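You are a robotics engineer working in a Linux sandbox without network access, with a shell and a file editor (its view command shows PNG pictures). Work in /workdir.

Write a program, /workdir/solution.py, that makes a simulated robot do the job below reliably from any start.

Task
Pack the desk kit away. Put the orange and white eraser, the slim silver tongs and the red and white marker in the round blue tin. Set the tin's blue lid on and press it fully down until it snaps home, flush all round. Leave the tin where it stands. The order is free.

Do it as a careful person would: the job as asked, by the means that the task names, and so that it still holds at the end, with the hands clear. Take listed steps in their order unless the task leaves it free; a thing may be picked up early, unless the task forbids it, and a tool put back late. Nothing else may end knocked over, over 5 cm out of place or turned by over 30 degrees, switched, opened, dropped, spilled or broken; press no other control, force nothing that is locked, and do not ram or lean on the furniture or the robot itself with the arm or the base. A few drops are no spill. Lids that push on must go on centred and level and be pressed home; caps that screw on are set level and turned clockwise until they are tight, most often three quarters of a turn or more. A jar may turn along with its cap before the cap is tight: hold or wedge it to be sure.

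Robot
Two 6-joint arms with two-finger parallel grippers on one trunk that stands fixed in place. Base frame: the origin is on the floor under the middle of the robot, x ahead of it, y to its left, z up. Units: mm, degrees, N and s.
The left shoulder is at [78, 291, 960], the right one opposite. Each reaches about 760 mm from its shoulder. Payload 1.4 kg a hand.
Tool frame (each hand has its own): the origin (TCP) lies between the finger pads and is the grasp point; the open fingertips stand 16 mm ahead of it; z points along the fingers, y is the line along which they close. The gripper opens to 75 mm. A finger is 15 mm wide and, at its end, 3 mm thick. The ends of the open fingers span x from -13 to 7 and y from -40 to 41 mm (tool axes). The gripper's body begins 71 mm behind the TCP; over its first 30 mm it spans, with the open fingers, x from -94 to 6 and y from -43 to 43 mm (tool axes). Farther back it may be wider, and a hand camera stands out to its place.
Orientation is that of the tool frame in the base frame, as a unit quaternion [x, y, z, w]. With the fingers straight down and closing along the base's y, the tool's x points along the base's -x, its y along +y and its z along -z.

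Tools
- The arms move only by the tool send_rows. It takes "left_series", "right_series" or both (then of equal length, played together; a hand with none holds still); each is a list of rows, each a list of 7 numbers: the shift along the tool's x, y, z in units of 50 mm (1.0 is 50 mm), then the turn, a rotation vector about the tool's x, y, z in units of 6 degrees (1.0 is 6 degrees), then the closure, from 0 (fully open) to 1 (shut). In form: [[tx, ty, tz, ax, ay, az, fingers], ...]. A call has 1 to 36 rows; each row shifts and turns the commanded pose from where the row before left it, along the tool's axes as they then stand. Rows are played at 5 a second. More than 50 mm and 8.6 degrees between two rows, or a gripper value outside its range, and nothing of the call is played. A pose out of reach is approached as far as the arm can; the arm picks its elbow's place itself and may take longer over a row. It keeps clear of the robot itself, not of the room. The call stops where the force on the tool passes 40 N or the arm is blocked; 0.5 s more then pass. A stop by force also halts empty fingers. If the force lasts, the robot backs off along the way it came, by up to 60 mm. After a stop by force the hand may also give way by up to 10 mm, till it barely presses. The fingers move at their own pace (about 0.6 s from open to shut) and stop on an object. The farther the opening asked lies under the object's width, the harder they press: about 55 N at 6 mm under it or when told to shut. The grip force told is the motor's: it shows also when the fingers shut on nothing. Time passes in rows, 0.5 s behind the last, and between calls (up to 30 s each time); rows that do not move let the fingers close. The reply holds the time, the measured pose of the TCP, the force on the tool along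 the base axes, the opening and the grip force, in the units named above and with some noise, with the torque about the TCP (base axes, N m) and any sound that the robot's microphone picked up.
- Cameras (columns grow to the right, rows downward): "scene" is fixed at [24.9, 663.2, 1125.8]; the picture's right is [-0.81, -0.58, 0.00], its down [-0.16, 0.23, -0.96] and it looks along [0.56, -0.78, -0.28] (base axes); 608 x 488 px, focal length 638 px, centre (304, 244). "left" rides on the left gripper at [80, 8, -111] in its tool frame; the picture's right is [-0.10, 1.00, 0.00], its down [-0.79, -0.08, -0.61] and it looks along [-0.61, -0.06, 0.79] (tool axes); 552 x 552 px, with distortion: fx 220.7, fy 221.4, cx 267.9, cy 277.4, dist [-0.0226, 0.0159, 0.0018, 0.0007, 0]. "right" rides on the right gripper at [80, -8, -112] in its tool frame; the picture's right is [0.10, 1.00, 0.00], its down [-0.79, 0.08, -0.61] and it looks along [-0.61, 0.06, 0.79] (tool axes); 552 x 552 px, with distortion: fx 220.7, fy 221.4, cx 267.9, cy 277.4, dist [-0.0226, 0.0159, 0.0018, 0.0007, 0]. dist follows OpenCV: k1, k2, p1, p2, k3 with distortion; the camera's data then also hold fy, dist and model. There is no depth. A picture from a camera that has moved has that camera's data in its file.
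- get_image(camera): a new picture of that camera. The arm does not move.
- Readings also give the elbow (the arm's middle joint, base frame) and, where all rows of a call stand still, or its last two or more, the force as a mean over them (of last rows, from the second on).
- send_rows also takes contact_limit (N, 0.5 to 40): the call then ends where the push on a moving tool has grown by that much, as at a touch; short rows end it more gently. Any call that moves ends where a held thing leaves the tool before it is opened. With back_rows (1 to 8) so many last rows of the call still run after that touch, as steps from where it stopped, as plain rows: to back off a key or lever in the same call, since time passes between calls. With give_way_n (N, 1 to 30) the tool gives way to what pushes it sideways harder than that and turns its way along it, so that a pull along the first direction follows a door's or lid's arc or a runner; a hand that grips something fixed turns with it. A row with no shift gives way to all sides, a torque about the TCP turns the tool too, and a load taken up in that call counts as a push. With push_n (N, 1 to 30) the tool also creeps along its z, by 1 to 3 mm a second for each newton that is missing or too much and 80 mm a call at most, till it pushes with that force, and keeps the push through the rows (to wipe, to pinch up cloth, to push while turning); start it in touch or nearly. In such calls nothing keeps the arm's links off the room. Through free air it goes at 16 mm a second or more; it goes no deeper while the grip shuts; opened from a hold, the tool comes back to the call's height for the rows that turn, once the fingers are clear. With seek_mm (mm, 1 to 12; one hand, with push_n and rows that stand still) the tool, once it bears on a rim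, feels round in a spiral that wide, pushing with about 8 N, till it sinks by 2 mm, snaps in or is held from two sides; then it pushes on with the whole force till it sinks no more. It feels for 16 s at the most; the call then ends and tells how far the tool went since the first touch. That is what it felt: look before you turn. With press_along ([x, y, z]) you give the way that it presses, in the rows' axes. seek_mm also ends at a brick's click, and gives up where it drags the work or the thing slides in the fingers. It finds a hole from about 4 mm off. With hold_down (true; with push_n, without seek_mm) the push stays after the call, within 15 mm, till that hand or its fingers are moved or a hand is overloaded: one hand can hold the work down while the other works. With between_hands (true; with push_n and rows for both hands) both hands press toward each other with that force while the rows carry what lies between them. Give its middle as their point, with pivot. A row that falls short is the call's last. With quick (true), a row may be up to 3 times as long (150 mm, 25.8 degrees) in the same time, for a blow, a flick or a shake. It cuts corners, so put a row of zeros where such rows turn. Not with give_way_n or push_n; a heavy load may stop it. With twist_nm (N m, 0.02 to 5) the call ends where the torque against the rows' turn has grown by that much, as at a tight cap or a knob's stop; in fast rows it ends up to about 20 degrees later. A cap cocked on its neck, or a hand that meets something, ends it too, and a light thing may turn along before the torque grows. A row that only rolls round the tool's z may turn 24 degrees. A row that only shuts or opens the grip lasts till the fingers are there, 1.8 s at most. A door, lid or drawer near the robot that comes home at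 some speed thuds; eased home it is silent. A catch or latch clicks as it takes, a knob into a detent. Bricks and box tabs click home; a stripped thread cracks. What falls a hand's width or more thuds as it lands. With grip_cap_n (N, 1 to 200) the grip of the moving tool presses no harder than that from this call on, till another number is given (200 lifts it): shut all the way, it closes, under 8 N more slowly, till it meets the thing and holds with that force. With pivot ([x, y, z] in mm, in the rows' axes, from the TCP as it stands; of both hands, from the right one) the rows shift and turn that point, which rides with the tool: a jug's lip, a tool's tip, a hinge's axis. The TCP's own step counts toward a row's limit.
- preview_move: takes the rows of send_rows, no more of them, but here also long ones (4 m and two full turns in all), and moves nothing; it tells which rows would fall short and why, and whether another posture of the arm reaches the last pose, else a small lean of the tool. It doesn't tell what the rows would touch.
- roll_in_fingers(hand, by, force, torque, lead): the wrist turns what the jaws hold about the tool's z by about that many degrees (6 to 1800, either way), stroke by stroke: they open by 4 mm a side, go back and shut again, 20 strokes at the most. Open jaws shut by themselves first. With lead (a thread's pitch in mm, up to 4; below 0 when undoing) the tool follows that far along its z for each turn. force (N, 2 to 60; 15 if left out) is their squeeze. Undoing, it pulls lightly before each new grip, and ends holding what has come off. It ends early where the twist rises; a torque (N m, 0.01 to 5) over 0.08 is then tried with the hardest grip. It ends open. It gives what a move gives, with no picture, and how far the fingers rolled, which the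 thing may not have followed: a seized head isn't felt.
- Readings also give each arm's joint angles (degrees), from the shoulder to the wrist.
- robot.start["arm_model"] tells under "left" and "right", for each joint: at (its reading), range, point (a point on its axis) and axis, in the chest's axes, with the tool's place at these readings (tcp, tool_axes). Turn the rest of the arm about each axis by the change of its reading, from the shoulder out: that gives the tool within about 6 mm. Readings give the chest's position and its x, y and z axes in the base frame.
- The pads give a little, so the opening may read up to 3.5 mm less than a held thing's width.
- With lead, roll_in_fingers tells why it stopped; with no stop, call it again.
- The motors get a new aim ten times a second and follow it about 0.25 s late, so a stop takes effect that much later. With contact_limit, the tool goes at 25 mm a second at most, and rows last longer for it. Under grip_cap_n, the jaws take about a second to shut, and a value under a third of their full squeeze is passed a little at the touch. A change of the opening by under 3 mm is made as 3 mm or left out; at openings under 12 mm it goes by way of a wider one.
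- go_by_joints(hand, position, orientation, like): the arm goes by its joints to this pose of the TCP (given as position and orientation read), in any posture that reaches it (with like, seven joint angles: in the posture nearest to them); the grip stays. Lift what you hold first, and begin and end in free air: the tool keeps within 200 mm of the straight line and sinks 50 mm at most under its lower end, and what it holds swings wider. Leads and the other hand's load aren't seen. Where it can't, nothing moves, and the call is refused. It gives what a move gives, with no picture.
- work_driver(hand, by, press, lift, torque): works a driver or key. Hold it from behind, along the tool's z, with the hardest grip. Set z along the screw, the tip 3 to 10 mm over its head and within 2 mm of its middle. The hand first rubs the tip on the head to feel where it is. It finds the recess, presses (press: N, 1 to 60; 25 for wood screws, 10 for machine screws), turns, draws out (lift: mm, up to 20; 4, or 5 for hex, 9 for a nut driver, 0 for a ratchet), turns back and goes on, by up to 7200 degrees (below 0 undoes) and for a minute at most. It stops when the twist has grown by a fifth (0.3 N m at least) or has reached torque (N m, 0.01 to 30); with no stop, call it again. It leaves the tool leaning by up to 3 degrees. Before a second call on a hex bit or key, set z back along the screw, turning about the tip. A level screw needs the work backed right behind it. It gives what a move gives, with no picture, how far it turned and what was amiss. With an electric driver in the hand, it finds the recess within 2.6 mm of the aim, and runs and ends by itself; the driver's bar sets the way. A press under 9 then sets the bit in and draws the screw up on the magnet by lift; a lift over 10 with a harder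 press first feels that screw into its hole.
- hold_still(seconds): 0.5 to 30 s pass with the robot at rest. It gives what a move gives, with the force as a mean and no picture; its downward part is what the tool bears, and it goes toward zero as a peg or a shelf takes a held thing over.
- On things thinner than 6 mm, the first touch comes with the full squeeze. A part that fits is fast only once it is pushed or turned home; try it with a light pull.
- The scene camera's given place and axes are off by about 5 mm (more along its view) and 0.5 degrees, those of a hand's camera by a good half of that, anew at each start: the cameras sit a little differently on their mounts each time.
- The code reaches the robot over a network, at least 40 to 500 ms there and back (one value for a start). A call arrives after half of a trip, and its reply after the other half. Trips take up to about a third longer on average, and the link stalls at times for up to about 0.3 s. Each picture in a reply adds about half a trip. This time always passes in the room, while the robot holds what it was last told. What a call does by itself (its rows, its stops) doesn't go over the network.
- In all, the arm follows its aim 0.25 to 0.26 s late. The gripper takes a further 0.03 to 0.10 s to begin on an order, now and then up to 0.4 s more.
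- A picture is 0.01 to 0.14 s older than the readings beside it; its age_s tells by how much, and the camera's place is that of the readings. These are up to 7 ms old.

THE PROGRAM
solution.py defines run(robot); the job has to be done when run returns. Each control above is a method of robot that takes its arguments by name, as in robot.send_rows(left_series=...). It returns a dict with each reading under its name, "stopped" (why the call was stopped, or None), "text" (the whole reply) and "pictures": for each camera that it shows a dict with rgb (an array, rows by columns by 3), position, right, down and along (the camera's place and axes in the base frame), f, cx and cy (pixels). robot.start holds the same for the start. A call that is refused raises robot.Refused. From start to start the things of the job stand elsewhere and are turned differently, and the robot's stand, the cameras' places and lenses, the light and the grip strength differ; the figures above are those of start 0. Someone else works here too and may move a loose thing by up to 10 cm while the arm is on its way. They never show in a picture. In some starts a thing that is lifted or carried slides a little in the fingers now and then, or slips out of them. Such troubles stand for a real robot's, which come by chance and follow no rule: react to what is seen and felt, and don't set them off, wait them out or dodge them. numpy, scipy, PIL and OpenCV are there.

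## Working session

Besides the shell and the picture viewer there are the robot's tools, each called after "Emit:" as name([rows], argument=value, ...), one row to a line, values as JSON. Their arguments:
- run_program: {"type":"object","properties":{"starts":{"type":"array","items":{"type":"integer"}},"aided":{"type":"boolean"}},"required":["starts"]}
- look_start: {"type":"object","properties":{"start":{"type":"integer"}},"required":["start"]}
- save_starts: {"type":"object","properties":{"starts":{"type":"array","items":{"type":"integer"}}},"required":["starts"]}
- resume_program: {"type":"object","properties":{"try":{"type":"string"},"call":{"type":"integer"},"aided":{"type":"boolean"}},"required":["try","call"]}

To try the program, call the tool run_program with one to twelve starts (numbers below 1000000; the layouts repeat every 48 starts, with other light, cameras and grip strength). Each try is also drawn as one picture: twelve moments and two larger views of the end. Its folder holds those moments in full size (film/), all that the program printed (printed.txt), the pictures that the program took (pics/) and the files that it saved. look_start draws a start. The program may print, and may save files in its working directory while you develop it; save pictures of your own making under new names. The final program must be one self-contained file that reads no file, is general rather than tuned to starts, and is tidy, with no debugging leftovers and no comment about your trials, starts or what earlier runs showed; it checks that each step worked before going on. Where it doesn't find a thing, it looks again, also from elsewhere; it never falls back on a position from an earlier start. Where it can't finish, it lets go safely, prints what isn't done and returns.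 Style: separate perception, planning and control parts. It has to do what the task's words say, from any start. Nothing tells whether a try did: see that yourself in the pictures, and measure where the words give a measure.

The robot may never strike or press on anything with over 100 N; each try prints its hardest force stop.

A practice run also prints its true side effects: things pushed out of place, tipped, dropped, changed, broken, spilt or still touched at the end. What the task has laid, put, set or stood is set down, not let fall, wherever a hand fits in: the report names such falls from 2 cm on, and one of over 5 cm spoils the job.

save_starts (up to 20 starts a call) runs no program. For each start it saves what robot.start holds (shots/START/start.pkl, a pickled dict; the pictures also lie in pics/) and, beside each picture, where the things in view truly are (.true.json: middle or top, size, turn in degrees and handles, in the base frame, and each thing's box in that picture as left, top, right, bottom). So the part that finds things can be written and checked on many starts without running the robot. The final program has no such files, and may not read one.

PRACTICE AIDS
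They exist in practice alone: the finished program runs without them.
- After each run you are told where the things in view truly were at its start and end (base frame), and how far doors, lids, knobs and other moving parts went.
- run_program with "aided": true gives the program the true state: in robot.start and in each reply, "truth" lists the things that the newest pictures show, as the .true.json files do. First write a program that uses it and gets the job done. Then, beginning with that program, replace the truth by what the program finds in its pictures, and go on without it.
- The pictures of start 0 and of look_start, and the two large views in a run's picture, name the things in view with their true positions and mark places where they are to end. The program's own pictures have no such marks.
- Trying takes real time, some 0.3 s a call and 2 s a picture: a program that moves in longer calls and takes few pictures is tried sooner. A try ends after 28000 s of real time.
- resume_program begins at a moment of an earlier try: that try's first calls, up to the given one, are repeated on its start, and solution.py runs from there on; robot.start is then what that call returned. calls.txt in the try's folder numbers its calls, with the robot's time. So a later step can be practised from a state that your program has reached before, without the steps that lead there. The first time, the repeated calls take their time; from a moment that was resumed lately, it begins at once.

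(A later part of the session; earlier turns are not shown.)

```bash
cd /workdir; wc -l src/*.py exp/*.py dev/*.py; cat src/a_geometry.py
```

```text
  261 src/a_geometry.py
  195 src/b_tin.py
   34 src/c_things.py
   88 src/d_paths.py
  227 src/e_plans.py
  114 src/f_hand.py
   50 exp/common.py
   21 exp/e1.py
   13 exp/e2.py
   12 exp/e3.py
    9 exp/e4.py
   20 exp/e5.py
   14 exp/e6.py
   14 exp/e7.py
   68 dev/base.py
   38 dev/cam.py
   58 dev/fit1.py
   46 dev/kin.py
   14 dev/lib.py
   16 dev/mont.py
   11 dev/plot.py
   10 dev/r1.py
   34 dev/rim2.py
    9 dev/t1.py
   40 dev/t10.py
   17 dev/t11.py
   11 dev/t12.py
   21 dev/t2.py
   17 dev/t20.py
    6 dev/t21.py
    7 dev/t22.py
   16 dev/t23.py
   10 dev/t24.py
   15 dev/t25.py
   26 dev/t3.py
    8 dev/t30.py
   23 dev/t4.py
   22 dev/t5.py
   23 dev/t6.py
   45 dev/t7.py
   22 dev/t8.py
   21 dev/t9.py
   14 dev/truth.py
 1740 total
"""Packs the eraser, the tongs and the marker into the blue tin and presses its lid home.

Units are mm, degrees, N and s. Poses are 4 x 4 matrices in the base frame.
The file has five parts: geometry, perception, planning, control and the job itself.
"""
import copy
from dataclasses import dataclass, replace
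from functools import lru_cache

import cv2
import numpy as np
from scipy.ndimage import map_coordinates
from scipy.optimize import least_squares, minimize
from scipy.spatial.transform import Rotation

# ======================================================================================
# Geometry: frames, cameras and the arm
# ======================================================================================

UP = np.array([0., 0., 1.])
TIN_RADIUS, TIN_HEIGHT = 98., 85.
RIM_RADIUS = 97.4                       # of the bright line along the tin's top edge
LID_RADIUS = 101.
CAMERA_IN_TOOL = np.array([80., 0., -111.])


def norm(v):
    return np.linalg.norm(v, axis=-1)


def unit(v):
    return np.asarray(v, float) / norm(v)[..., None]


def dot(a, b):
    return np.sum(a * b, axis=-1)


def heading(degrees):
    """The level unit vector at this angle from the base's x."""
    a = np.radians(degrees)
    return np.stack([np.cos(a), np.sin(a), np.zeros_like(a)], -1)


def bearing(v):
    return np.degrees(np.arctan2(v[..., 1], v[..., 0]))


def turn(rotation_vector):
    return Rotation.from_rotvec(np.radians(rotation_vector)).as_matrix()


def frame(axes=np.eye(3), origin=(0., 0., 0.)):
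    axes, origin = np.asarray(axes, float), np.asarray(origin, float)
    pose = np.zeros(np.broadcast_shapes(axes.shape[:-2], origin.shape[:-1]) + (4, 4))
    pose[..., :3, :3], pose[..., :3, 3], pose[..., 3, 3] = axes, origin, 1
    return pose


def inverse(pose):
    axes = np.swapaxes(pose[..., :3, :3], -1, -2)
    return frame(axes, -(axes @ pose[..., :3, 3:])[..., 0])


def carry(pose, points):
    """Points given in a frame (or in each of many), as seen from outside it."""
    return points @ np.swapaxes(pose[..., :3, :3], -1, -2) + pose[..., None, :3, 3]


def shifted(pose, by):
    return frame(pose[..., :3, :3], pose[..., :3, 3] + by)


def difference(a, b):
    """The shift and the turn that lead from pose a to pose b, in a's axes."""
    step = inverse(a) @ b
    return step[:3, 3], np.degrees(Rotation.from_matrix(step[:3, :3]).as_rotvec())


def line(a, b, step=8.):
    """Poses along the straight way from a to b, without a."""
    shift, rotation = difference(a, b)
    count = int(max(norm(shift) / step, norm(rotation) / 4)) + 1
    t = np.arange(1, count + 1)[:, None] / count
    return a @ frame(turn(t * rotation), t * shift)


def hand_axes(azimuth, tilt, spin=0.):
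    """Tool axes with the fingers leaning from straight down toward `azimuth` by `tilt`."""
    azimuth, tilt, spin = np.broadcast_arrays(azimuth, tilt, spin)
    lean = turn(heading(azimuth - 90.) * tilt[..., None])
    return lean @ turn(UP * (azimuth + spin)[..., None]) @ np.diag([-1., 1., -1.])


def circle(centre, radius, count):
    return centre + radius * heading(np.arange(count) * 360. / count)


class Camera:
    """A picture together with the lens and the pose that it was taken from."""

    def __init__(self, picture):
        self.rgb = np.asarray(picture['rgb'])
        axes = np.array([picture['right'], picture['down'], picture['along']]).T
        self.pose = frame(Rotation.from_matrix(axes).as_matrix(), picture['position'])
        self.focal = np.array([picture['f'], picture.get('fy', picture['f'])], float)
        self.middle = np.array([picture['cx'], picture['cy']], float)
        self.dist = np.array(picture.get('dist', np.zeros(5)), float)

    @property
    def place(self):
        return self.pose[:3, 3]

    def at(self, pose):
        other = copy.copy(self)
        other.pose = pose
        return other

    def nudged(self, change):
        """The same picture from a pose shifted by change[:3] and turned by change[3:]."""
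        return self.at(frame(turn(change[3:]) @ self.pose[:3, :3], self.place + change[:3]))

    def project(self, points):
        local = (points - self.place) @ self.pose[:3, :3]
        depth = np.maximum(local[..., 2], 1e-3)
        x, y = local[..., 0] / depth, local[..., 1] / depth
        r2 = x * x + y * y
        k1, k2, p1, p2, k3 = self.dist
        k = 1 + r2 * (k1 + r2 * (k2 + r2 * k3))
        bent = np.stack([x * k + 2 * p1 * x * y + p2 * (r2 + 2 * x * x),
                         y * k + 2 * p2 * x * y + p1 * (r2 + 2 * y * y)], -1)
        return np.where(r2[..., None] < 4, bent * self.focal + self.middle, -1e3)

    def rays(self, pixels):
        flat = ((np.asarray(pixels, float) - self.middle) / self.focal).reshape(-1, 1, 2)
        flat = cv2.undistortPoints(flat, np.eye(3), self.dist).reshape(-1, 2)
        return unit(np.c_[flat, np.ones(len(flat))] @ self.pose[:3, :3].T)

    def on_level(self, pixels, height):
        rays = self.rays(pixels)
        return self.place + rays * ((height - self.place[2]) / rays[:, 2])[:, None]

    def inside(self, pixels, border=1):
        size = np.array(self.rgb.shape[1::-1])
        return np.all((pixels >= border) & (pixels <= size - 1 - border), axis=-1)

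    def pick(self, image, points, outside=0.):
        """The image's values at the pixels nearest to where these points show."""
        pixels = self.project(points)
        seen = self.inside(pixels, 0)
        at = np.rint(pixels * seen[..., None]).astype(int)
        return np.where(seen, image[at[..., 1], at[..., 0]], outside)


class Arm:
    """One arm's kinematics, and what lies between its readings and its true pose."""

    OFFSET, UPPER, FORE, WRIST, HAND, SIDE = 20., 264., 252.2, 74., 166.3, 44.
    STRAIGHT = 13.8                     # the elbow's reading with the arm stretched
    # Expected size of each error: joint zeros, sag of joints 2 to 6, play of the first
    # joint, shift and lean of the shoulder, shift and turn of the camera on its mount.
    SPREAD = np.r_[.7, .7, .7, 2.5, 2.5, 2.5, .4, .4, .4, .3, .2, .15,
                   12, 12, 12, .5, .5, .7, .7, .7, .3, .3, .3]

    def __init__(self, start, side):
        model = start['arm_model'][side]
        self.sign = 1. if side == 'left' else -1.
        self.limits = np.array(model['range'], float)[[0, 1, 3, 4, 5, 6]]
        self.base = np.array(start['chest position']) + [60., 300. * self.sign, 0.]
        self.errors = np.zeros(len(self.SPREAD))
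        self.mount_shift = np.zeros(3)

    def links(self, q):
        """Shoulder, elbow, both wrist joints and the tool's pose at these joint angles."""
        q = np.asarray(q, float)
        out, left = heading(-self.sign * q[..., 0]), heading(90 - self.sign * q[..., 0])

        def lean(degrees):
            a = np.radians(degrees)[..., None]
            return np.sin(a) * out + np.cos(a) * UP

        pitch = q[..., 1] + q[..., 2] + q[..., 3]
        shoulder = self.base + self.OFFSET * out
        elbow = shoulder + self.UPPER * lean(q[..., 1])
        wrist = elbow + self.FORE * lean(q[..., 1] + q[..., 2] - self.STRAIGHT)
        knuckle = wrist + self.WRIST * lean(pitch)
        swing = np.radians(self.sign * (q[..., 4] - 90))[..., None]
        roll = np.radians(-self.sign * q[..., 5])[..., None]
        z = np.cos(swing) * lean(pitch) + np.sin(swing) * left
        x = np.cos(roll) * lean(pitch + 90) + np.sin(roll) * np.cross(z, lean(pitch + 90))
        tool = frame(np.stack([x, np.cross(z, x), z], -1), knuckle + self.HAND * z + self.SIDE * x)
        return shoulder, elbow, wrist, knuckle, tool

    def tool(self, q):
        return self.links(q)[-1]

    def joints(self, pose):
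        """Joint angles for a tool pose; the arm is stretched where that is out of reach."""
        x, y, z, tcp = np.moveaxis(pose[..., :3, :], -1, 0)
        knuckle = tcp - self.HAND * z - self.SIDE * x - self.base
        azimuth = bearing(knuckle)
        out, left = heading(azimuth), heading(azimuth + 90)
        dip = np.arctan2(-z[..., 2], dot(z, out))
        far = dot(knuckle, out) - self.OFFSET - self.WRIST * np.cos(dip)
        high = knuckle[..., 2] + self.WRIST * np.sin(dip)
        a, b = self.UPPER, self.FORE
        bend = np.arccos(np.clip((far ** 2 + high ** 2 - a * a - b * b) / (2 * a * b), -1, 1))
        q2 = np.degrees(np.arctan2(far, high) - np.arctan2(b * np.sin(bend), a + b * np.cos(bend)))
        q3 = np.degrees(bend) + self.STRAIGHT
        normal = -np.sin(dip)[..., None] * out - np.cos(dip)[..., None] * UP
        swing = np.degrees(np.arcsin(np.clip(dot(z, left), -1, 1)))
        roll = np.degrees(np.arctan2(dot(normal, y), dot(normal, x)))
        return np.stack([-self.sign * azimuth, q2, q3, np.degrees(dip) + 90 - q2 - q3,
                         90 + self.sign * swing, self.sign * roll], -1)

    def _slip(self, q, play, errors):
        """How far each link truly stands from its motor's reading."""
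        shoulder, elbow, wrist, knuckle, tool = self.links(q)
        hand = carry(tool, np.array([[-40., 0., -90.]]))[..., 0, :]
        across = heading(90 - self.sign * q[..., 0])
        z = tool[..., :3, 2]

        def moment(axis, joint, loads):
            return sum(mass * dot(axis, np.cross(at - joint, -UP)) for mass, at in loads)

        loads = [(.8, hand), (1., wrist), (1.2, elbow)]
        swing_axis = unit(np.cross(knuckle - wrist, across))
        sag = np.stack([0 * q[..., 0], moment(across, shoulder, loads) / 1000,
                        moment(across, elbow, loads[:2]) / 500, moment(across, wrist, loads[:1]) / 100,
                        moment(swing_axis, knuckle, loads[:1]) / 60, moment(z, knuckle, loads[:1]) / 10], -1)
        slip = errors[:6] + np.r_[0., errors[6:11]] * sag
        slip[..., 0] -= (.13 + errors[11]) * play
        return slip

    def _stand(self, errors):
        lean = turn(np.r_[errors[15:17], 0.])
        return frame(lean, self.base + errors[12:15] - lean @ self.base)

    def true_tool(self, q, play=0., errors=None):
        """Where the tool truly is when the motors read q; `play` is the first joint's last direction."""
        errors = self.errors if errors is None else errors
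        return self._stand(errors) @ self.tool(q + self._slip(q, play, errors))

    def true_camera(self, q, play, mount, errors=None):
        errors = self.errors if errors is None else errors
        seat = frame(turn(errors[20:23]) @ mount[:3, :3], mount[:3, 3] + self.mount_shift + errors[17:20])
        return self.true_tool(q, play, errors) @ seat

    def readings_for(self, pose, play=0.):
        """What the motors have to read for the tool to be truly at this pose."""
        q = self.joints(inverse(self._stand(self.errors)) @ pose)
        return q - self._slip(q, play, self.errors)

    def reaches(self, pose, bend=16.):
        """Whether the pose can be taken with the elbow still bent by so much."""
        q = self.readings_for(pose)
        within = np.all((q > self.limits[:, 0] + 4) & (q < self.limits[:, 1] - 4), axis=-1)
        return within & (q[..., 2] > self.STRAIGHT + bend)

    def azimuth(self, point):
        return bearing(point - self.base)
```

```bash
cd /workdir; cat src/b_tin.py src/c_things.py src/d_paths.py
```

```text
# ======================================================================================
# Perception
# ======================================================================================

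def develop(picture):
    """A Camera with the colour cast taken out. A hand's camera has the grey gripper to go by."""
    camera = Camera(picture)
    rgb = camera.rgb.astype(np.float32)
    sample = rgb[380:, 215:325] if 'dist' in picture else rgb
    sample = cv2.blur(sample, (5, 5))[::3, ::3].reshape(-1, 3)
    usable = (sample.max(1) < 245) & (sample.min(1) > 12)
    if usable.sum() > 50:
        tints = sample[usable] / sample[usable].mean(1, keepdims=True)
        coolness = tints[:, 2] - tints[:, 0]
        low, high = np.percentile(coolness, (55, 85))
        rgb = rgb / tints[(coolness >= low) & (coolness <= high)].mean(0)
    camera.rgb = rgb
    return camera


def blueness(rgb):
    """0 to 1: how clearly each pixel has the blue of the tin and its lid."""
    smooth = cv2.GaussianBlur(rgb, (0, 0), .7)
    red, blue = smooth[..., 0], smooth[..., 2]
    return np.clip(((blue - red) / (blue + red + 20) - .15) / .12, 0, 1)


def log_grey(rgb):
    return np.log(cv2.GaussianBlur(rgb.mean(2), (0, 0), .6) + 10)


def thin_lines(rgb):
    """0 to 1: nearness to a thin bright line."""
    grey = log_grey(rgb)
    ridge = grey - cv2.morphologyEx(grey, cv2.MORPH_OPEN, np.ones((5, 5), np.uint8))
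    return cv2.GaussianBlur(cv2.dilate(np.clip(ridge / .2, 0, 1), np.ones((3, 3), np.uint8)), (0, 0), 1.5)


def colour_edges(rgb):
    levels = np.log(cv2.GaussianBlur(rgb, (0, 0), .6) + 10)
    return np.sqrt((cv2.Sobel(levels, -1, 1, 0) ** 2 + cv2.Sobel(levels, -1, 0, 1) ** 2).mean(2))


def grid(*axes):
    return np.stack(np.meshgrid(*axes, indexing='ij'), -1).reshape(-1, len(axes))


def span(half, step):
    return step * np.arange(-round(half / step), round(half / step) + 1)


def search_tin(camera):
    """The middle of the open tin's rim, from one picture, and how well the picture bears it out."""
    blue, lines = blueness(camera.rgb), thin_lines(camera.rgb)

    def score(rims):
        toward = bearing(camera.place - rims)[:, None]
        wide = np.degrees(np.arccos(np.clip(TIN_RADIUS / norm((camera.place - rims)[:, :2]), 0, 1)))[:, None]
        front = heading(toward + wide * np.linspace(-.85, .85, 13))
        sides = heading(toward + wide * np.array([-1., 1.]))
        around = heading(toward + np.arange(0., 360., 15.))

        def mean(image, ways, radius, depths):
            return np.mean([camera.pick(image, rims[:, None] + radius * ways - d * UP).mean(1) for d in depths], 0)

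        wall = mean(blue, front, TIN_RADIUS, (7, 20, 40, 65, 78)) + .5 * mean(blue, sides, 92, (15, 40, 70))
        beside = mean(blue, sides, 106, (15, 40, 70)) + mean(blue, front, 103, (92,))
        mouth = mean(blue, around, 82, (0,)) + mean(blue, front, 95, (-4,))
        return (wall - .5 * beside - .6 * mouth + .4 * mean(lines, around, RIM_RADIUS, (0,))) / 1.9

    rims = grid(np.arange(200., 900., 14), np.arange(-600., 600., 14), np.arange(700., 925., 14))
    rims = rims[camera.pick(blue, rims - 45 * UP) + camera.pick(blue, rims - 70 * UP) > 0]
    if not len(rims):
        return None, 0.
    best = rims[np.argsort(-score(rims))[:6]]
    for step in (5., 2.):
        rims = (best[:, None] + grid(*[span(3 * step, step)] * 3)).reshape(-1, 3)
        scores = score(rims)
        best = rims[np.argsort(-scores)[:2]]
    return best[0], scores.max()


def ring_misfit(camera, pixels, centre, radius):
    """How many pixels these picture points lie off a level circle."""
    out = camera.on_level(pixels, centre[2]) - centre
    out = unit(out)
    nearest = camera.project(centre + radius * out)
    along = unit(camera.project(centre + radius * out + np.cross(UP, out)) - nearest + 1e-9)
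    gap = pixels - nearest
    return gap[:, 0] * along[:, 1] - gap[:, 1] * along[:, 0]


def crossing_profiles(camera, image, ring, half):
    """The image's profiles across a closed curve: the pixels, the values and which are in view."""
    curve = camera.project(ring)
    along = unit(np.roll(curve, -1, 0) - np.roll(curve, 1, 0) + 1e-9)
    pixels = curve[:, None] + along[:, None, ::-1] * [1, -1] * span(half, .5)[:, None]
    values = map_coordinates(image, [pixels[..., 1], pixels[..., 0]], order=1, mode='nearest')
    return pixels, values, camera.inside(pixels, 3)


def strongest_peaks(pixels, response, least, keep):
    """The places of each profile's highest peaks, to a fraction of a pixel."""
    before, here, after = response[:, :-2], response[:, 1:-1], response[:, 2:]
    height = np.where((here > before) & (here >= after) & (here > least), here, 0)
    rows = np.repeat(np.arange(len(height)), keep)
    columns = np.argsort(-height, axis=1)[:, :keep].ravel()
    found = height[rows, columns] > 0
    at = rows[found], columns[found]
    part = .5 * (before[at] - after[at]) / (before[at] - 2 * here[at] + after[at])
    return pixels[:, 1:-1][at] + part[:, None] * (pixels[:, 2:][at] - pixels[:, 1:-1][at])


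def aim_at_rim(camera, rim, doubt):
    """The turn (up to `doubt` degrees) and advance of the camera that bring the tin where it shows."""
    blue, lines = blueness(camera.rgb), thin_lines(camera.rgb)
    wall = np.vstack([circle(rim - depth * UP, TIN_RADIUS, 40) for depth in (8, 25, 50, 75)])
    wall = wall[dot((wall - rim)[:, :2], (camera.place - wall)[:, :2]) > 0]
    points = np.vstack([circle(rim, RIM_RADIUS, 90), circle(rim, 90., 40), wall]) - camera.place
    view = unit(rim - camera.place)
    side = unit(np.cross(view, [.01, 0., 1.]))
    turns = grid(span(doubt, .5), span(doubt, .5)) @ np.array([side, np.cross(view, side)])
    best = -np.inf, None
    for advance in span(2.5 * doubt, 7.):
        seen = (points - advance * view) @ turn(turns) + camera.place
        colour = camera.pick(blue, seen[:, 90:])
        scores = (camera.pick(lines, seen[:, :90]).mean(1) - .7 * colour[:, :40].mean(1)
                  + .7 * colour[:, 40:].sum(1) / max(len(wall), 40))
        if scores.max() > best[0]:
            best = scores.max(), np.r_[advance * view, turns[scores.argmax()]]
    return best[1]


def trace_rim(camera, rim, doubt):
    """The pixels of the rim's bright line and the camera that fits them, or None if too few show."""
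    grey, change = log_grey(camera.rgb), aim_at_rim(camera, rim, doubt)
    for half, slack in ((10, 2.), (7, 1.), (4, .5)):
        pixels, values, seen = crossing_profiles(camera.nudged(change), grey, circle(rim, RIM_RADIUS, 240), half + 2.5)
        ridge = np.minimum(values[:, 5:-5] - values[:, :-10], values[:, 5:-5] - values[:, 10:]) * seen[:, 5:-5]
        found = strongest_peaks(pixels[:, 5:-5], ridge, .05, 2)
        if len(found) < 60:
            return None
        change = least_squares(
            lambda c: np.r_[ring_misfit(camera.nudged(c), found, rim, RIM_RADIUS), c * [.03, .03, .03, .1, .1, 1]],
            change, loss='cauchy', f_scale=slack).x
    fitted = camera.nudged(change)
    found = found[np.abs(ring_misfit(fitted, found, rim, RIM_RADIUS)) < .8]
    sectors = np.unique(bearing(fitted.on_level(found, rim[2]) - rim) // 15) if len(found) else []
    return (found, fitted) if len(found) >= 110 and len(sectors) >= 16 else None


def mount_shift(views):
    """How far a hand's camera sits from its given place, by where the open fingers show."""
    edges = np.sqrt(np.median([colour_edges(view.camera.rgb) for view in views], 0))
    strokes = [((5, 42.2, 12), (5, 45.3, -7), 12), ((5, 47.4, -13), (5, 60.8, -45), 18),
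               ((5, 62.7, -53), (5, 62.7, -58), 4), ((-10, 37.6, 12), (-40, 39.8, -18), 12),
               ((5, 40.7, 18), (5, 40.7, 18), 3)]
    outline = np.vstack([np.linspace(*stroke) for stroke in strokes])
    outline = np.vstack([outline, outline * [1, -1, 1]])
    camera = views[0].camera.at(views[0].mount)
    shifts = grid(span(12, 1.), span(7, 1.), span(12, 1.))
    rough, fine = (cv2.GaussianBlur(edges, (0, 0), blur) for blur in (1.2, .6))
    first = shifts[camera.pick(rough, outline - shifts[:, None]).mean(1).argmax()]
    return minimize(lambda shift: -map_coordinates(fine, camera.project(outline - shift).T[::-1], order=1).mean(),
                    first, method='Nelder-Mead',
                    options=dict(initial_simplex=first + .7 * np.eye(4, 3), xatol=.02, fatol=1e-5)).x


@dataclass
class View:
    """A hand's picture with the state of the arm that took it."""
    camera: Camera
    arm: Arm
    q: np.ndarray
    play: float
    mount: np.ndarray

    def placed(self, errors=None):
        return self.camera.at(self.arm.true_camera(self.q, self.play, self.mount, errors))


def calibrate(arm, sightings, rim):
    """Fits the arm's errors to pairs of a view and its rim pixels; returns each pair's misfit."""
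    def misfits(scaled):
        return [ring_misfit(view.placed(scaled * arm.SPREAD), pixels[::3], rim, RIM_RADIUS)
                for view, pixels in sightings]

    def residuals(scaled):
        return np.concatenate([scaled] + [m / np.sqrt(len(m)) / .15 for m in misfits(scaled)])

    scaled = least_squares(residuals, arm.errors / arm.SPREAD, method='lm', xtol=1e-4, ftol=1e-4).x
    arm.errors = scaled * arm.SPREAD
    return np.array([np.sqrt(np.mean(m ** 2)) for m in misfits(scaled)])


@dataclass(eq=False)
class Kind:
    """One of the things to be packed."""
    name: str
    size: tuple
    most_roll: float                    # how far the line of the fingers may slope when they take it
    most_offset: float                  # how far from its middle it may be held

    @property
    def points(self):
        length, width, height = np.array(self.size) / 2
        section = grid([-width, 0., width], [-height, height])
        if self.name == 'marker':
            section = height * heading(np.arange(0., 360., 45.))[:, :2]
        return np.array([(x, y, z) for x in np.linspace(-length, length, int(length / 5) + 1) for y, z in section])


ERASER = Kind('eraser', (62., 22., 12.), 14., 16.)
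MARKER = Kind('marker', (135., 19., 18.), 20., 42.)
TONGS = Kind('tongs', (120., 11., 7.), 7., 30.)


@dataclass
class Thing:
    """Where such a thing lies."""
    kind: Kind
    centre: np.ndarray
    yaw: float

    @property
    def pose(self):
        return frame(turn(UP * self.yaw), self.centre)


# ======================================================================================
# Planning
# ======================================================================================

FULL_OPENING = 75.
# Sections of a finger, in tool axes: z, the x of its back edge, and its thickness.
FINGER = np.array([[18, -6, 3.5], [8, -13, 5], [0, -20, 7], [-10, -30, 9.5], [-20, -41, 12.5],
                   [-30, -53, 17.5], [-40, -68, 22.5], [-50, -92, 27], [-68, -97, 28]], float)


def stroke(corners, spacing):
    """Evenly spaced points along a broken line."""
    corners = np.asarray(corners, float)
    run = np.r_[0., np.cumsum(norm(np.diff(corners, axis=0)))]
    stops = np.linspace(0, run[-1], int(run[-1] / spacing) + 2)
    return np.stack([np.interp(stops, run, values) for values in corners.T], -1)


@lru_cache(maxsize=None)
def hand_points(opening):
    """Points on the fingers, the gripper's body and the camera, in tool axes."""
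    z, back, thick = FINGER.T
    front, flat = np.full_like(z, 6.), np.zeros_like(z)
    edges = [(front, flat, 9.), (front, thick, 7.), (back, .6 * thick, 9.), ((front + back) / 2, .85 * thick, 12.)]
    finger = np.vstack([stroke(np.c_[x, y, z], spacing) for x, y, spacing in edges]) + [0, opening / 2, 0]
    body = [stroke([(6, 0, -71), (6, 43, -71), (-94, 43, -71), (-94, 0, -71)], 12.),
            stroke([(6, 0, -101), (6, 43, -101)], 10.), stroke([(-10, 8, -116), (76, 8, -116)], 7.),
            [91, 8, -125] + grid([-16, 0, 16], [13], [-16, 0, 16])]
    half = np.vstack([finger, *body])
    return np.vstack([half, half * [1, -1, 1]])


def lowest(poses, points):
    return carry(poses, points)[..., 2].min(-1)


def within_reach(arm, poses, bend=16.):
    """The same poses, drawn toward the shoulder as far as the arm needs."""
    poses = np.array(poses)
    for _ in range(80):
        short = arm.readings_for(poses)[..., 2] < arm.STRAIGHT + bend
        if not short.any():
            break
        poses = shifted(poses, -3 * short[..., None] * heading(arm.azimuth(poses[..., :3, 3])))
    return poses


def raised(arm, pose, points, height):
    """The pose lifted until these points of the hand and its load are above `height`."""
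    return within_reach(arm, shifted(pose, UP * np.maximum(height - lowest(pose, points), 0)[..., None]))


def overhead_path(arm, start, goal, points, height):
    """Joint readings that lead straight up, over everything lower than `height`, and down to the goal."""
    first, last = raised(arm, start, points, height), raised(arm, goal, points, height)
    q0, q1 = arm.readings_for(first), arm.readings_for(last)
    swing = arm.true_tool(np.linspace(q0, q1, int(np.abs(q1 - q0).max()) + 2)[1:])
    return arm.readings_for(np.concatenate([within_reach(arm, line(start, first)), raised(arm, swing, points, height),
                                            within_reach(arm, line(last, goal))[:-1], goal[None]]))


def joint_step(arm, q, pose, goal):
    """A small joint move from the pose toward the goal. It spares the shoulder, which sticks and jumps."""
    def change(a, b):
        return np.r_[(b - a)[:3, 3] * [1, 1, .7], .7 * difference(a, b)[1]]

    effects = np.array([change(arm.tool(q), arm.tool(q + .1 * e)) / .1 for e in np.eye(6)]).T
    return np.linalg.lstsq(np.vstack([effects, np.diag([2., 7., 2., .7, .6, .3])]),
                           np.r_[change(pose, goal), np.zeros(6)], rcond=None)[0]


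def viewpoint(arm, target, distance, tilt, swing=0., spin=0.):
    """A pose that shows `target` in the free part of the hand's picture, as near to the wish as is in reach."""
    axes = hand_axes(arm.azimuth(target) + swing, tilt, spin - swing)
    sight = axes @ [-.15, 0., .99]
    pose = within_reach(arm, frame(axes, target - distance * sight - axes @ CAMERA_IN_TOOL), 22.)
    for _ in range(3):
        wanted = unit(target - carry(pose, CAMERA_IN_TOOL[None])[0])
        sight = pose[:3, :3] @ [-.15, 0., .99]
        correction = turn(.6 * np.degrees(np.cross(sight, wanted)))
        pose = within_reach(arm, frame(correction @ pose[:3, :3], pose[:3, 3]), 22.)
    return pose


def rest_pose(arm):
    return frame(hand_axes(0., 10.), arm.base + [210., 40. * arm.sign, 40.])
```

```bash
cd /workdir; cat src/e_plans.py src/f_hand.py
```

```text
# The hole punch that lives in the tin, in its own axes from the middle of the rim: its plate,
# and the outline of its head and lever, which rise along y.
PUNCH_PLATE = -37.5, 77.5, 52.5, -69.
PUNCH_ENDS = -35., 75.
PUNCH_OUTLINE = np.array([[-44, -44], [-33, -43], [0, -22], [20, -12], [47, -5]], float).T
TIN_FLOOR = -81.
PAD_END = 18.


def box_gap(pose, size, points):
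    """How far the points are from a box that is taken to reach down to the ground."""
    local = (points - pose[:3, 3]) @ pose[:3, :3]
    local[..., :2] = np.abs(local[..., :2])
    return np.max(local - np.array(size) / 2, axis=-1)


@dataclass
class Desk:
    """What is known of the things on the table."""
    rim: np.ndarray
    punch_yaw: float = 0.
    lid: np.ndarray = None              # the middle of its underside, while it lies on the table
    things: dict = None

    @property
    def table(self):
        return self.rim[2] - TIN_HEIGHT

    @property
    def safe_height(self):
        return self.rim[2] + 45

    @property
    def punch(self):
        return frame(turn(UP * self.punch_yaw), self.rim)

    def contains(self, thing):
        return norm((thing.centre - self.rim)[:2]) < TIN_RADIUS - 5

    def others(self, kind):
        return [thing for thing in self.things.values() if thing.kind is not kind]

    def wall_gap(self, points):
        """How far each point is from the tin's wall."""
        return np.hypot(np.abs(norm((points - self.rim)[..., :2]) - 97), np.maximum(points[..., 2] - self.rim[2], 0)) - 1

    def clutter_gap(self, points, but):
        """How far each point is from the punch, the lid and the things that are not of one kind."""
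        x, y, z = np.moveaxis((points - self.rim) @ self.punch[:3, :3], -1, 0)
        near, far, half, top = PUNCH_PLATE
        gaps = [np.maximum.reduce([near - x, x - far, np.abs(y) - half, z - top]),
                np.maximum.reduce([PUNCH_ENDS[0] - x, x - PUNCH_ENDS[1], PUNCH_OUTLINE[0, 0] - y,
                                   y - PUNCH_OUTLINE[0, -1], .87 * (z - np.interp(y, *PUNCH_OUTLINE))])]
        gaps += [box_gap(other.pose, other.kind.size, points) for other in self.others(but)]
        if self.lid is not None:
            out, high = norm((points - self.lid)[..., :2]), points[..., 2] - self.table
            gaps += [np.maximum(out - LID_RADIUS, high - 18), np.maximum(out - 12, high - 35)]
        return np.minimum.reduce(gaps)

    def gap(self, points, but):
        return np.minimum(self.wall_gap(points), self.clutter_gap(points, but))

    def bed(self, points, but):
        """The height of what lies in the tin under these points."""
        x, y, _ = np.moveaxis((points - self.rim) @ self.punch[:3, :3], -1, 0)
        near, far, half, top = PUNCH_PLATE
        height = np.where((x > near) & (x < far) & (np.abs(y) < half), top, TIN_FLOOR)
        body = (x > PUNCH_ENDS[0]) & (x < PUNCH_ENDS[1]) & (y > PUNCH_OUTLINE[0, 0]) & (y < PUNCH_OUTLINE[0, -1])
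        height = self.rim[2] + np.where(body, np.interp(y, *PUNCH_OUTLINE), height)
        for other in self.others(but):
            if self.contains(other):
                over = box_gap(other.pose, other.kind.size, points - 200 * UP) < 2
                height = np.maximum(height, over * (other.centre[2] + other.kind.size[2] / 2))
        return height


def best_choice(cost, bounds, rounds=7, count=1500):
    """Minimises a cost that takes many rows of choices at once; returns the best row and its cost."""
    random = np.random.default_rng(0)
    low, high = np.array(bounds, float).T
    choices = random.uniform(low, high, (4 * count, len(low)))
    costs = cost(choices)
    for spread in np.geomspace(.2, .02, rounds):
        order = np.argsort(costs)[:count // 25]
        children = np.repeat(choices[order], 25, 0)
        children += spread * (high - low) * random.normal(size=children.shape) * (random.random(children.shape) < .5)
        children = np.clip(children, low, high)
        choices, costs = np.vstack([choices[order], children]), np.r_[costs[order], cost(children)]
    return choices[costs.argmin()], costs.min()


def shortfall(value, wanted, least):
    """A cost that is nil above `wanted`, 1 at `least`, and forbidding below that."""
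    return np.clip((wanted - value) / (wanted - least), 0, 1) ** 2 + (value < least) * (50 + least - value)


def strain(arm, poses):
    """What it costs to go down to these poses from above: a stretched arm is unsteady, joints have ends."""
    q, above = arm.readings_for(poses), arm.readings_for(shifted(poses, 35 * UP))
    bend = np.minimum(q[:, 2], above[:, 2] + 4) - arm.STRAIGHT
    beyond = norm(arm.true_tool(q)[:, :3, 3] - poses[:, :3, 3])
    room = np.minimum(q - arm.limits[:, 0], arm.limits[:, 1] - q).min(1)
    return 1.5 * shortfall(bend, 45, 16) + .3 * beyond + shortfall(room, 20, 6)


def hand_cloud(poses, openings):
    """The hand's points at many poses, each with its own opening."""
    shut, wide = hand_points(0.), hand_points(FULL_OPENING)
    share = (np.broadcast_to(openings, len(poses)) / FULL_OPENING)[:, None, None]
    return carry(poses, shut + share * (wide - shut))


def grip_poses(size, lean, along, roll):
    """Tool poses in a lying thing's axes: the fingers across it at `along`, their tips on the table."""
    axes = turn(roll[:, None] * [1, 0, 0]) @ hand_axes(0., lean)
    tips = grid([-6., 6.], [-size[1] / 2 - 3, size[1] / 2 + 3], [PAD_END])
    height = -size[2] / 2 - (tips @ axes[:, 2].T).min(0)
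    pinch = (height / -axes[:, 2, 2]).clip(max=PAD_END)[:, None] * axes[:, :, 2]
    return frame(axes, np.c_[along - pinch[:, 0], -pinch[:, 1], height])


@dataclass
class Grasp:
    """A way to take a thing, which stays the same when the thing turns out to lie a little differently."""
    crosswise: bool                     # by its ends, not by its sides
    lean: np.ndarray
    along: np.ndarray
    roll: np.ndarray
    skew: np.ndarray                    # the closing fingers turn the thing by this much
    side: np.ndarray                    # from which of its ends the hand comes
    margin: np.ndarray

    def size(self, thing):
        length, width, height = thing.kind.size
        return (width, length, height) if self.crosswise else (length, width, height)

    def opening(self, thing):
        skew = np.radians(np.abs(self.skew))
        return np.minimum(self.size(thing)[1] / np.cos(skew) + 26 * np.tan(skew) + 2 * self.margin, FULL_OPENING)

    def _facing(self):
        return 90. * self.crosswise + 180. * (self.side > 0)

    def holding(self, thing):
        """The thing's pose in the tool's axes once the fingers have closed."""
        grip = grip_poses(self.size(thing), self.lean, self.along, self.roll)
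        return inverse(frame(turn(self._facing()[:, None] * UP)) @ grip)

    def pose(self, thing):
        grip = grip_poses(self.size(thing), self.lean, 0 * self.along, self.roll)
        facing = self._facing()
        return thing.pose @ frame(turn((facing + self.skew)[:, None] * UP), self.along[:, None] * heading(facing)) @ grip

    def cost(self, arm, desk, thing):
        poses, kind = self.pose(thing), thing.kind
        cost = (strain(arm, poses) + (self.skew / 22) ** 2 + (self.roll / kind.most_roll) ** 2 + .4 * self.crosswise
                + .5 * (self.along / kind.most_offset) ** 2 + .3 * (self.lean / 50) ** 2 + shortfall(self.margin, 12, 3))
        worth = cost < 40
        cloud = hand_cloud(poses[worth], self.opening(thing)[worth])
        body = hand_points(0.)[:, 2] < -40
        cost[~worth] += 60
        cost[worth] += (2 * shortfall(desk.gap(cloud, kind).min(1), 14, 3)
                        + shortfall(cloud[:, body, 2].min(1) - desk.table, 25, 9))
        return cost


def grasp_bounds(kind, crosswise):
    offset, skew = (3., 5.) if crosswise else (kind.most_offset, 35.)
    return [(-25, 55), (-offset, offset), (-kind.most_roll, kind.most_roll), (-skew, skew), (-1, 1), (4, 14)]


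def held_axes(holding, yaw, pitch, roll):
    """Tool axes that give a held thing this yaw, pitch and roll; yaw 0 has it point away from the hand."""
    outward = np.where(holding[..., 2, 0] - holding[..., 0, 0] < 0, 180., 0.)
    axes = turn(yaw[:, None] * UP) @ turn(pitch[:, None] * [0, 1, 0]) @ turn(roll[:, None] * [1, 0, 0])
    return axes @ turn(outward[..., None] * UP) @ np.swapaxes(holding[..., :3, :3], -1, -2)


TIN_BOUNDS = [(-45, 45), (-78, 78), (-180, 180), (-22, 22), (-35, 35), (0, 25)]


def tin_places(arm, desk, kind, holding, width, choices):
    """Tool poses that lay a held thing in the tin, with their costs and how far the thing would fall."""
    x, y, yaw, pitch, roll, air = choices.T
    axes = held_axes(holding, yaw + desk.punch_yaw, pitch, roll)
    centres = carry(desk.punch, np.c_[x, y, 0 * x])
    lying = frame(axes @ holding[..., :3, :3], centres)
    body = carry(lying, kind.points)
    lying[:, 2, 3] += (desk.bed(body, kind) - body[..., 2]).max(1) + air
    poses, body = lying @ inverse(holding), carry(lying, kind.points)
    halves = grid([-6., 0., 6.], [-1., 1.], np.linspace(8, kind.size[0] / 2, 5))
    halves = np.c_[halves[:, 1] * halves[:, 2], halves[:, 0], 0 * halves[:, 0]]
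    supports = desk.bed(carry(frame(turn(bearing(lying[:, :3, 0])[:, None] * UP), centres), halves), kind)
    fall = lying[:, 2, 3] - kind.size[2] / 2 - supports.reshape(-1, 6, 5).max(2).min(1)
    headroom = desk.rim[2] - desk.bed(body, kind).max(1) - kind.size[2]
    uphill = kind.size[0] / 2 * np.sin(np.radians(yaw))
    cost = (strain(arm, poses) + 3 * shortfall(-fall, -3, -44) + air / 10 + 2 * shortfall(headroom, 24, 6)
            + 2 * shortfall(96 - norm((body - desk.rim)[..., :2]).max(1), 12, 3)
            + (uphill / 28) ** 2 + (pitch / 18) ** 2 + .5 * (roll / 30) ** 2)
    worth = cost < 40
    cloud = hand_cloud(poses[worth], width + 8.)
    cost[~worth] += 60
    cost[worth] += (3 * shortfall(desk.wall_gap(cloud).min(1), 12, 3)
                    + shortfall(desk.clutter_gap(cloud, kind).min(1), 3, -2))
    return poses, cost, fall


def plan_packing(arm, desk, thing):
    """The best grasp of a thing that also lets this arm lay it in the tin, and its cost."""
    plans = []
    for crosswise in (False, True)[:1 + (thing.kind.size[0] < FULL_OPENING - 8)]:
        def cost(choices):
            grasp = Grasp(crosswise, *choices[:, :6].T)
            return grasp.cost(arm, desk, thing) + tin_places(
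                arm, desk, thing.kind, grasp.holding(thing), grasp.size(thing)[1], choices[:, 6:])[1]

        choice, value = best_choice(cost, grasp_bounds(thing.kind, crosswise) + TIN_BOUNDS, 12)
        plans.append((Grasp(crosswise, *choice[:6, None]), value))
    return min(plans, key=lambda plan: plan[1])


def plan_release(arm, desk, kind, holding, width):
    """The best tool pose for laying what the hand holds in the tin, its cost and the fall."""
    choice, _ = best_choice(lambda c: tin_places(arm, desk, kind, holding, width, c)[1], TIN_BOUNDS, 9)
    return [values[0] for values in tin_places(arm, desk, kind, holding, width, choice[None])]


# ======================================================================================
# Control
# ======================================================================================

class Trouble(Exception):
    """A step did not work."""


class Hand:
    """Moves one arm to true poses, making up for its joints' friction, and works its gripper and camera."""

    FRICTION = np.array([.15, .75, .4, .22, .25, .17])     # how far each joint trails its aim
    STICKING = np.array([1., 4., 2., 1.5, 2., 1.])       # how fast that turns round with the joint

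    def __init__(self, robot, side):
        self.robot, self.side = robot, side
        self.arm = Arm(robot.start, side)
        self._note(robot.start)
        self.mount = inverse(self.arm.tool(self.q)) @ Camera(robot.start['pictures'][side]).pose
        self.aim = self.q.copy()        # the commanded joint angles
        self.lead = np.zeros(6)         # the part of aim - q that friction takes
        self.droop = np.zeros(6)        # the part that stays whichever way a joint turns
        self.closure = 0.
        self.load = np.zeros((0, 3))    # points of what it holds, in tool axes

    def _note(self, reply):
        self.reply = reply
        axes = Rotation.from_quat(reply[self.side + '_orientation']).as_matrix()
        self.q = self.arm.joints(frame(axes, reply[self.side + '_position']))
        self.opening = reply[self.side + '_opening']

    @property
    def play(self):
        return self.lead[0] / self.FRICTION[0]

    @property
    def pose(self):
        return self.arm.true_tool(self.q, self.play)

    @property
    def points(self):
        return np.vstack([hand_points(self.opening), self.load])

    def send(self, rows, **options):
        """Plays rows of shift and turn; tells whether they all ran."""
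        series = [[*map(float, np.r_[shift / 50, rotation / 6]), self.closure] for shift, rotation in rows]
        self._note(self.robot.send_rows(**{self.side + '_series': series}, **options))
        return not self.reply['stopped']

    def stay(self, count=1, **options):
        return self.send([(np.zeros(3), np.zeros(3))] * count, **options)

    def _play(self, aims, step, **options):
        poses = self.arm.tool(np.vstack([self.aim, aims]))
        rows, last = [], poses[0]
        for pose, following in zip(poses[1:], [*poses[2:], None]):
            if following is not None:
                shift, rotation = difference(last, following)
                if norm(shift) < step and norm(rotation) < min(8., step / 3):
                    continue
            shift, rotation = difference(last, pose)
            parts = int(max(norm(shift) / 48, norm(rotation) / 8.4)) + 1
            rows += [(turn(-rotation * i / parts) @ shift / parts, rotation / parts) for i in range(parts)]
            last = pose
        self.aim = aims[-1]
        for first in range(0, len(rows), 36):
            if not self.send(rows[first:first + 36], **options):
                self.aim = self.q + self.droop
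                return False
        return True

    def _lead_for(self, move):
        self.lead = np.clip(self.lead + self.STICKING * move, -self.FRICTION, self.FRICTION)
        return self.lead

    def follow(self, path, step=30., **options):
        """Leads the joints through these readings, `step` mm a row; tells whether nothing stopped it."""
        aims = [q + self.droop + self._lead_for(q - before) for before, q in zip([self.q, *path], path)]
        return self._play(np.array(aims), step, **options)

    def miss(self, goal):
        return goal[:3, 3] - self.pose[:3, 3]

    def settle(self, goal, within=2., tries=4):
        """Corrects what friction and load have left of the way to a pose in free air."""
        for _ in range(tries):
            miss = norm(self.miss(goal) * [1, 1, .6])
            if miss > 20:
                raise Trouble(f'the {self.side} hand did not get to its place')
            if miss < within:
                break
            move, before = joint_step(self.arm, self.q, self.pose, goal), self.q
            if not self._play((self.aim + 1.15 * move)[None], 30.):
                return
            self._lead_for(self.q - before)
        self.droop += .5 * np.clip(self.aim - self.q - self.lead - self.droop, -1, 1)

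    def straight(self, goal, step=20., **options):
        return self.follow(self.arm.readings_for(line(self.pose, goal, min(step, 8.)), self.play), step, **options)

    def travel(self, goal, height):
        if not self.follow(overhead_path(self.arm, self.pose, goal, self.points, height)):
            raise Trouble(f'the {self.side} arm was stopped on its way ({self.reply["stopped"]})')

    def set_opening(self, opening, **options):
        self.closure = float(np.clip(1 - opening / FULL_OPENING, 0, 1))
        self.stay(3, **options)

    def look(self):
        camera = develop(self.robot.get_image(camera=self.side)['pictures'][self.side])
        self.q = self.arm.joints(camera.pose @ inverse(self.mount))
        return View(camera, self.arm, self.q, self.play, self.mount)
```

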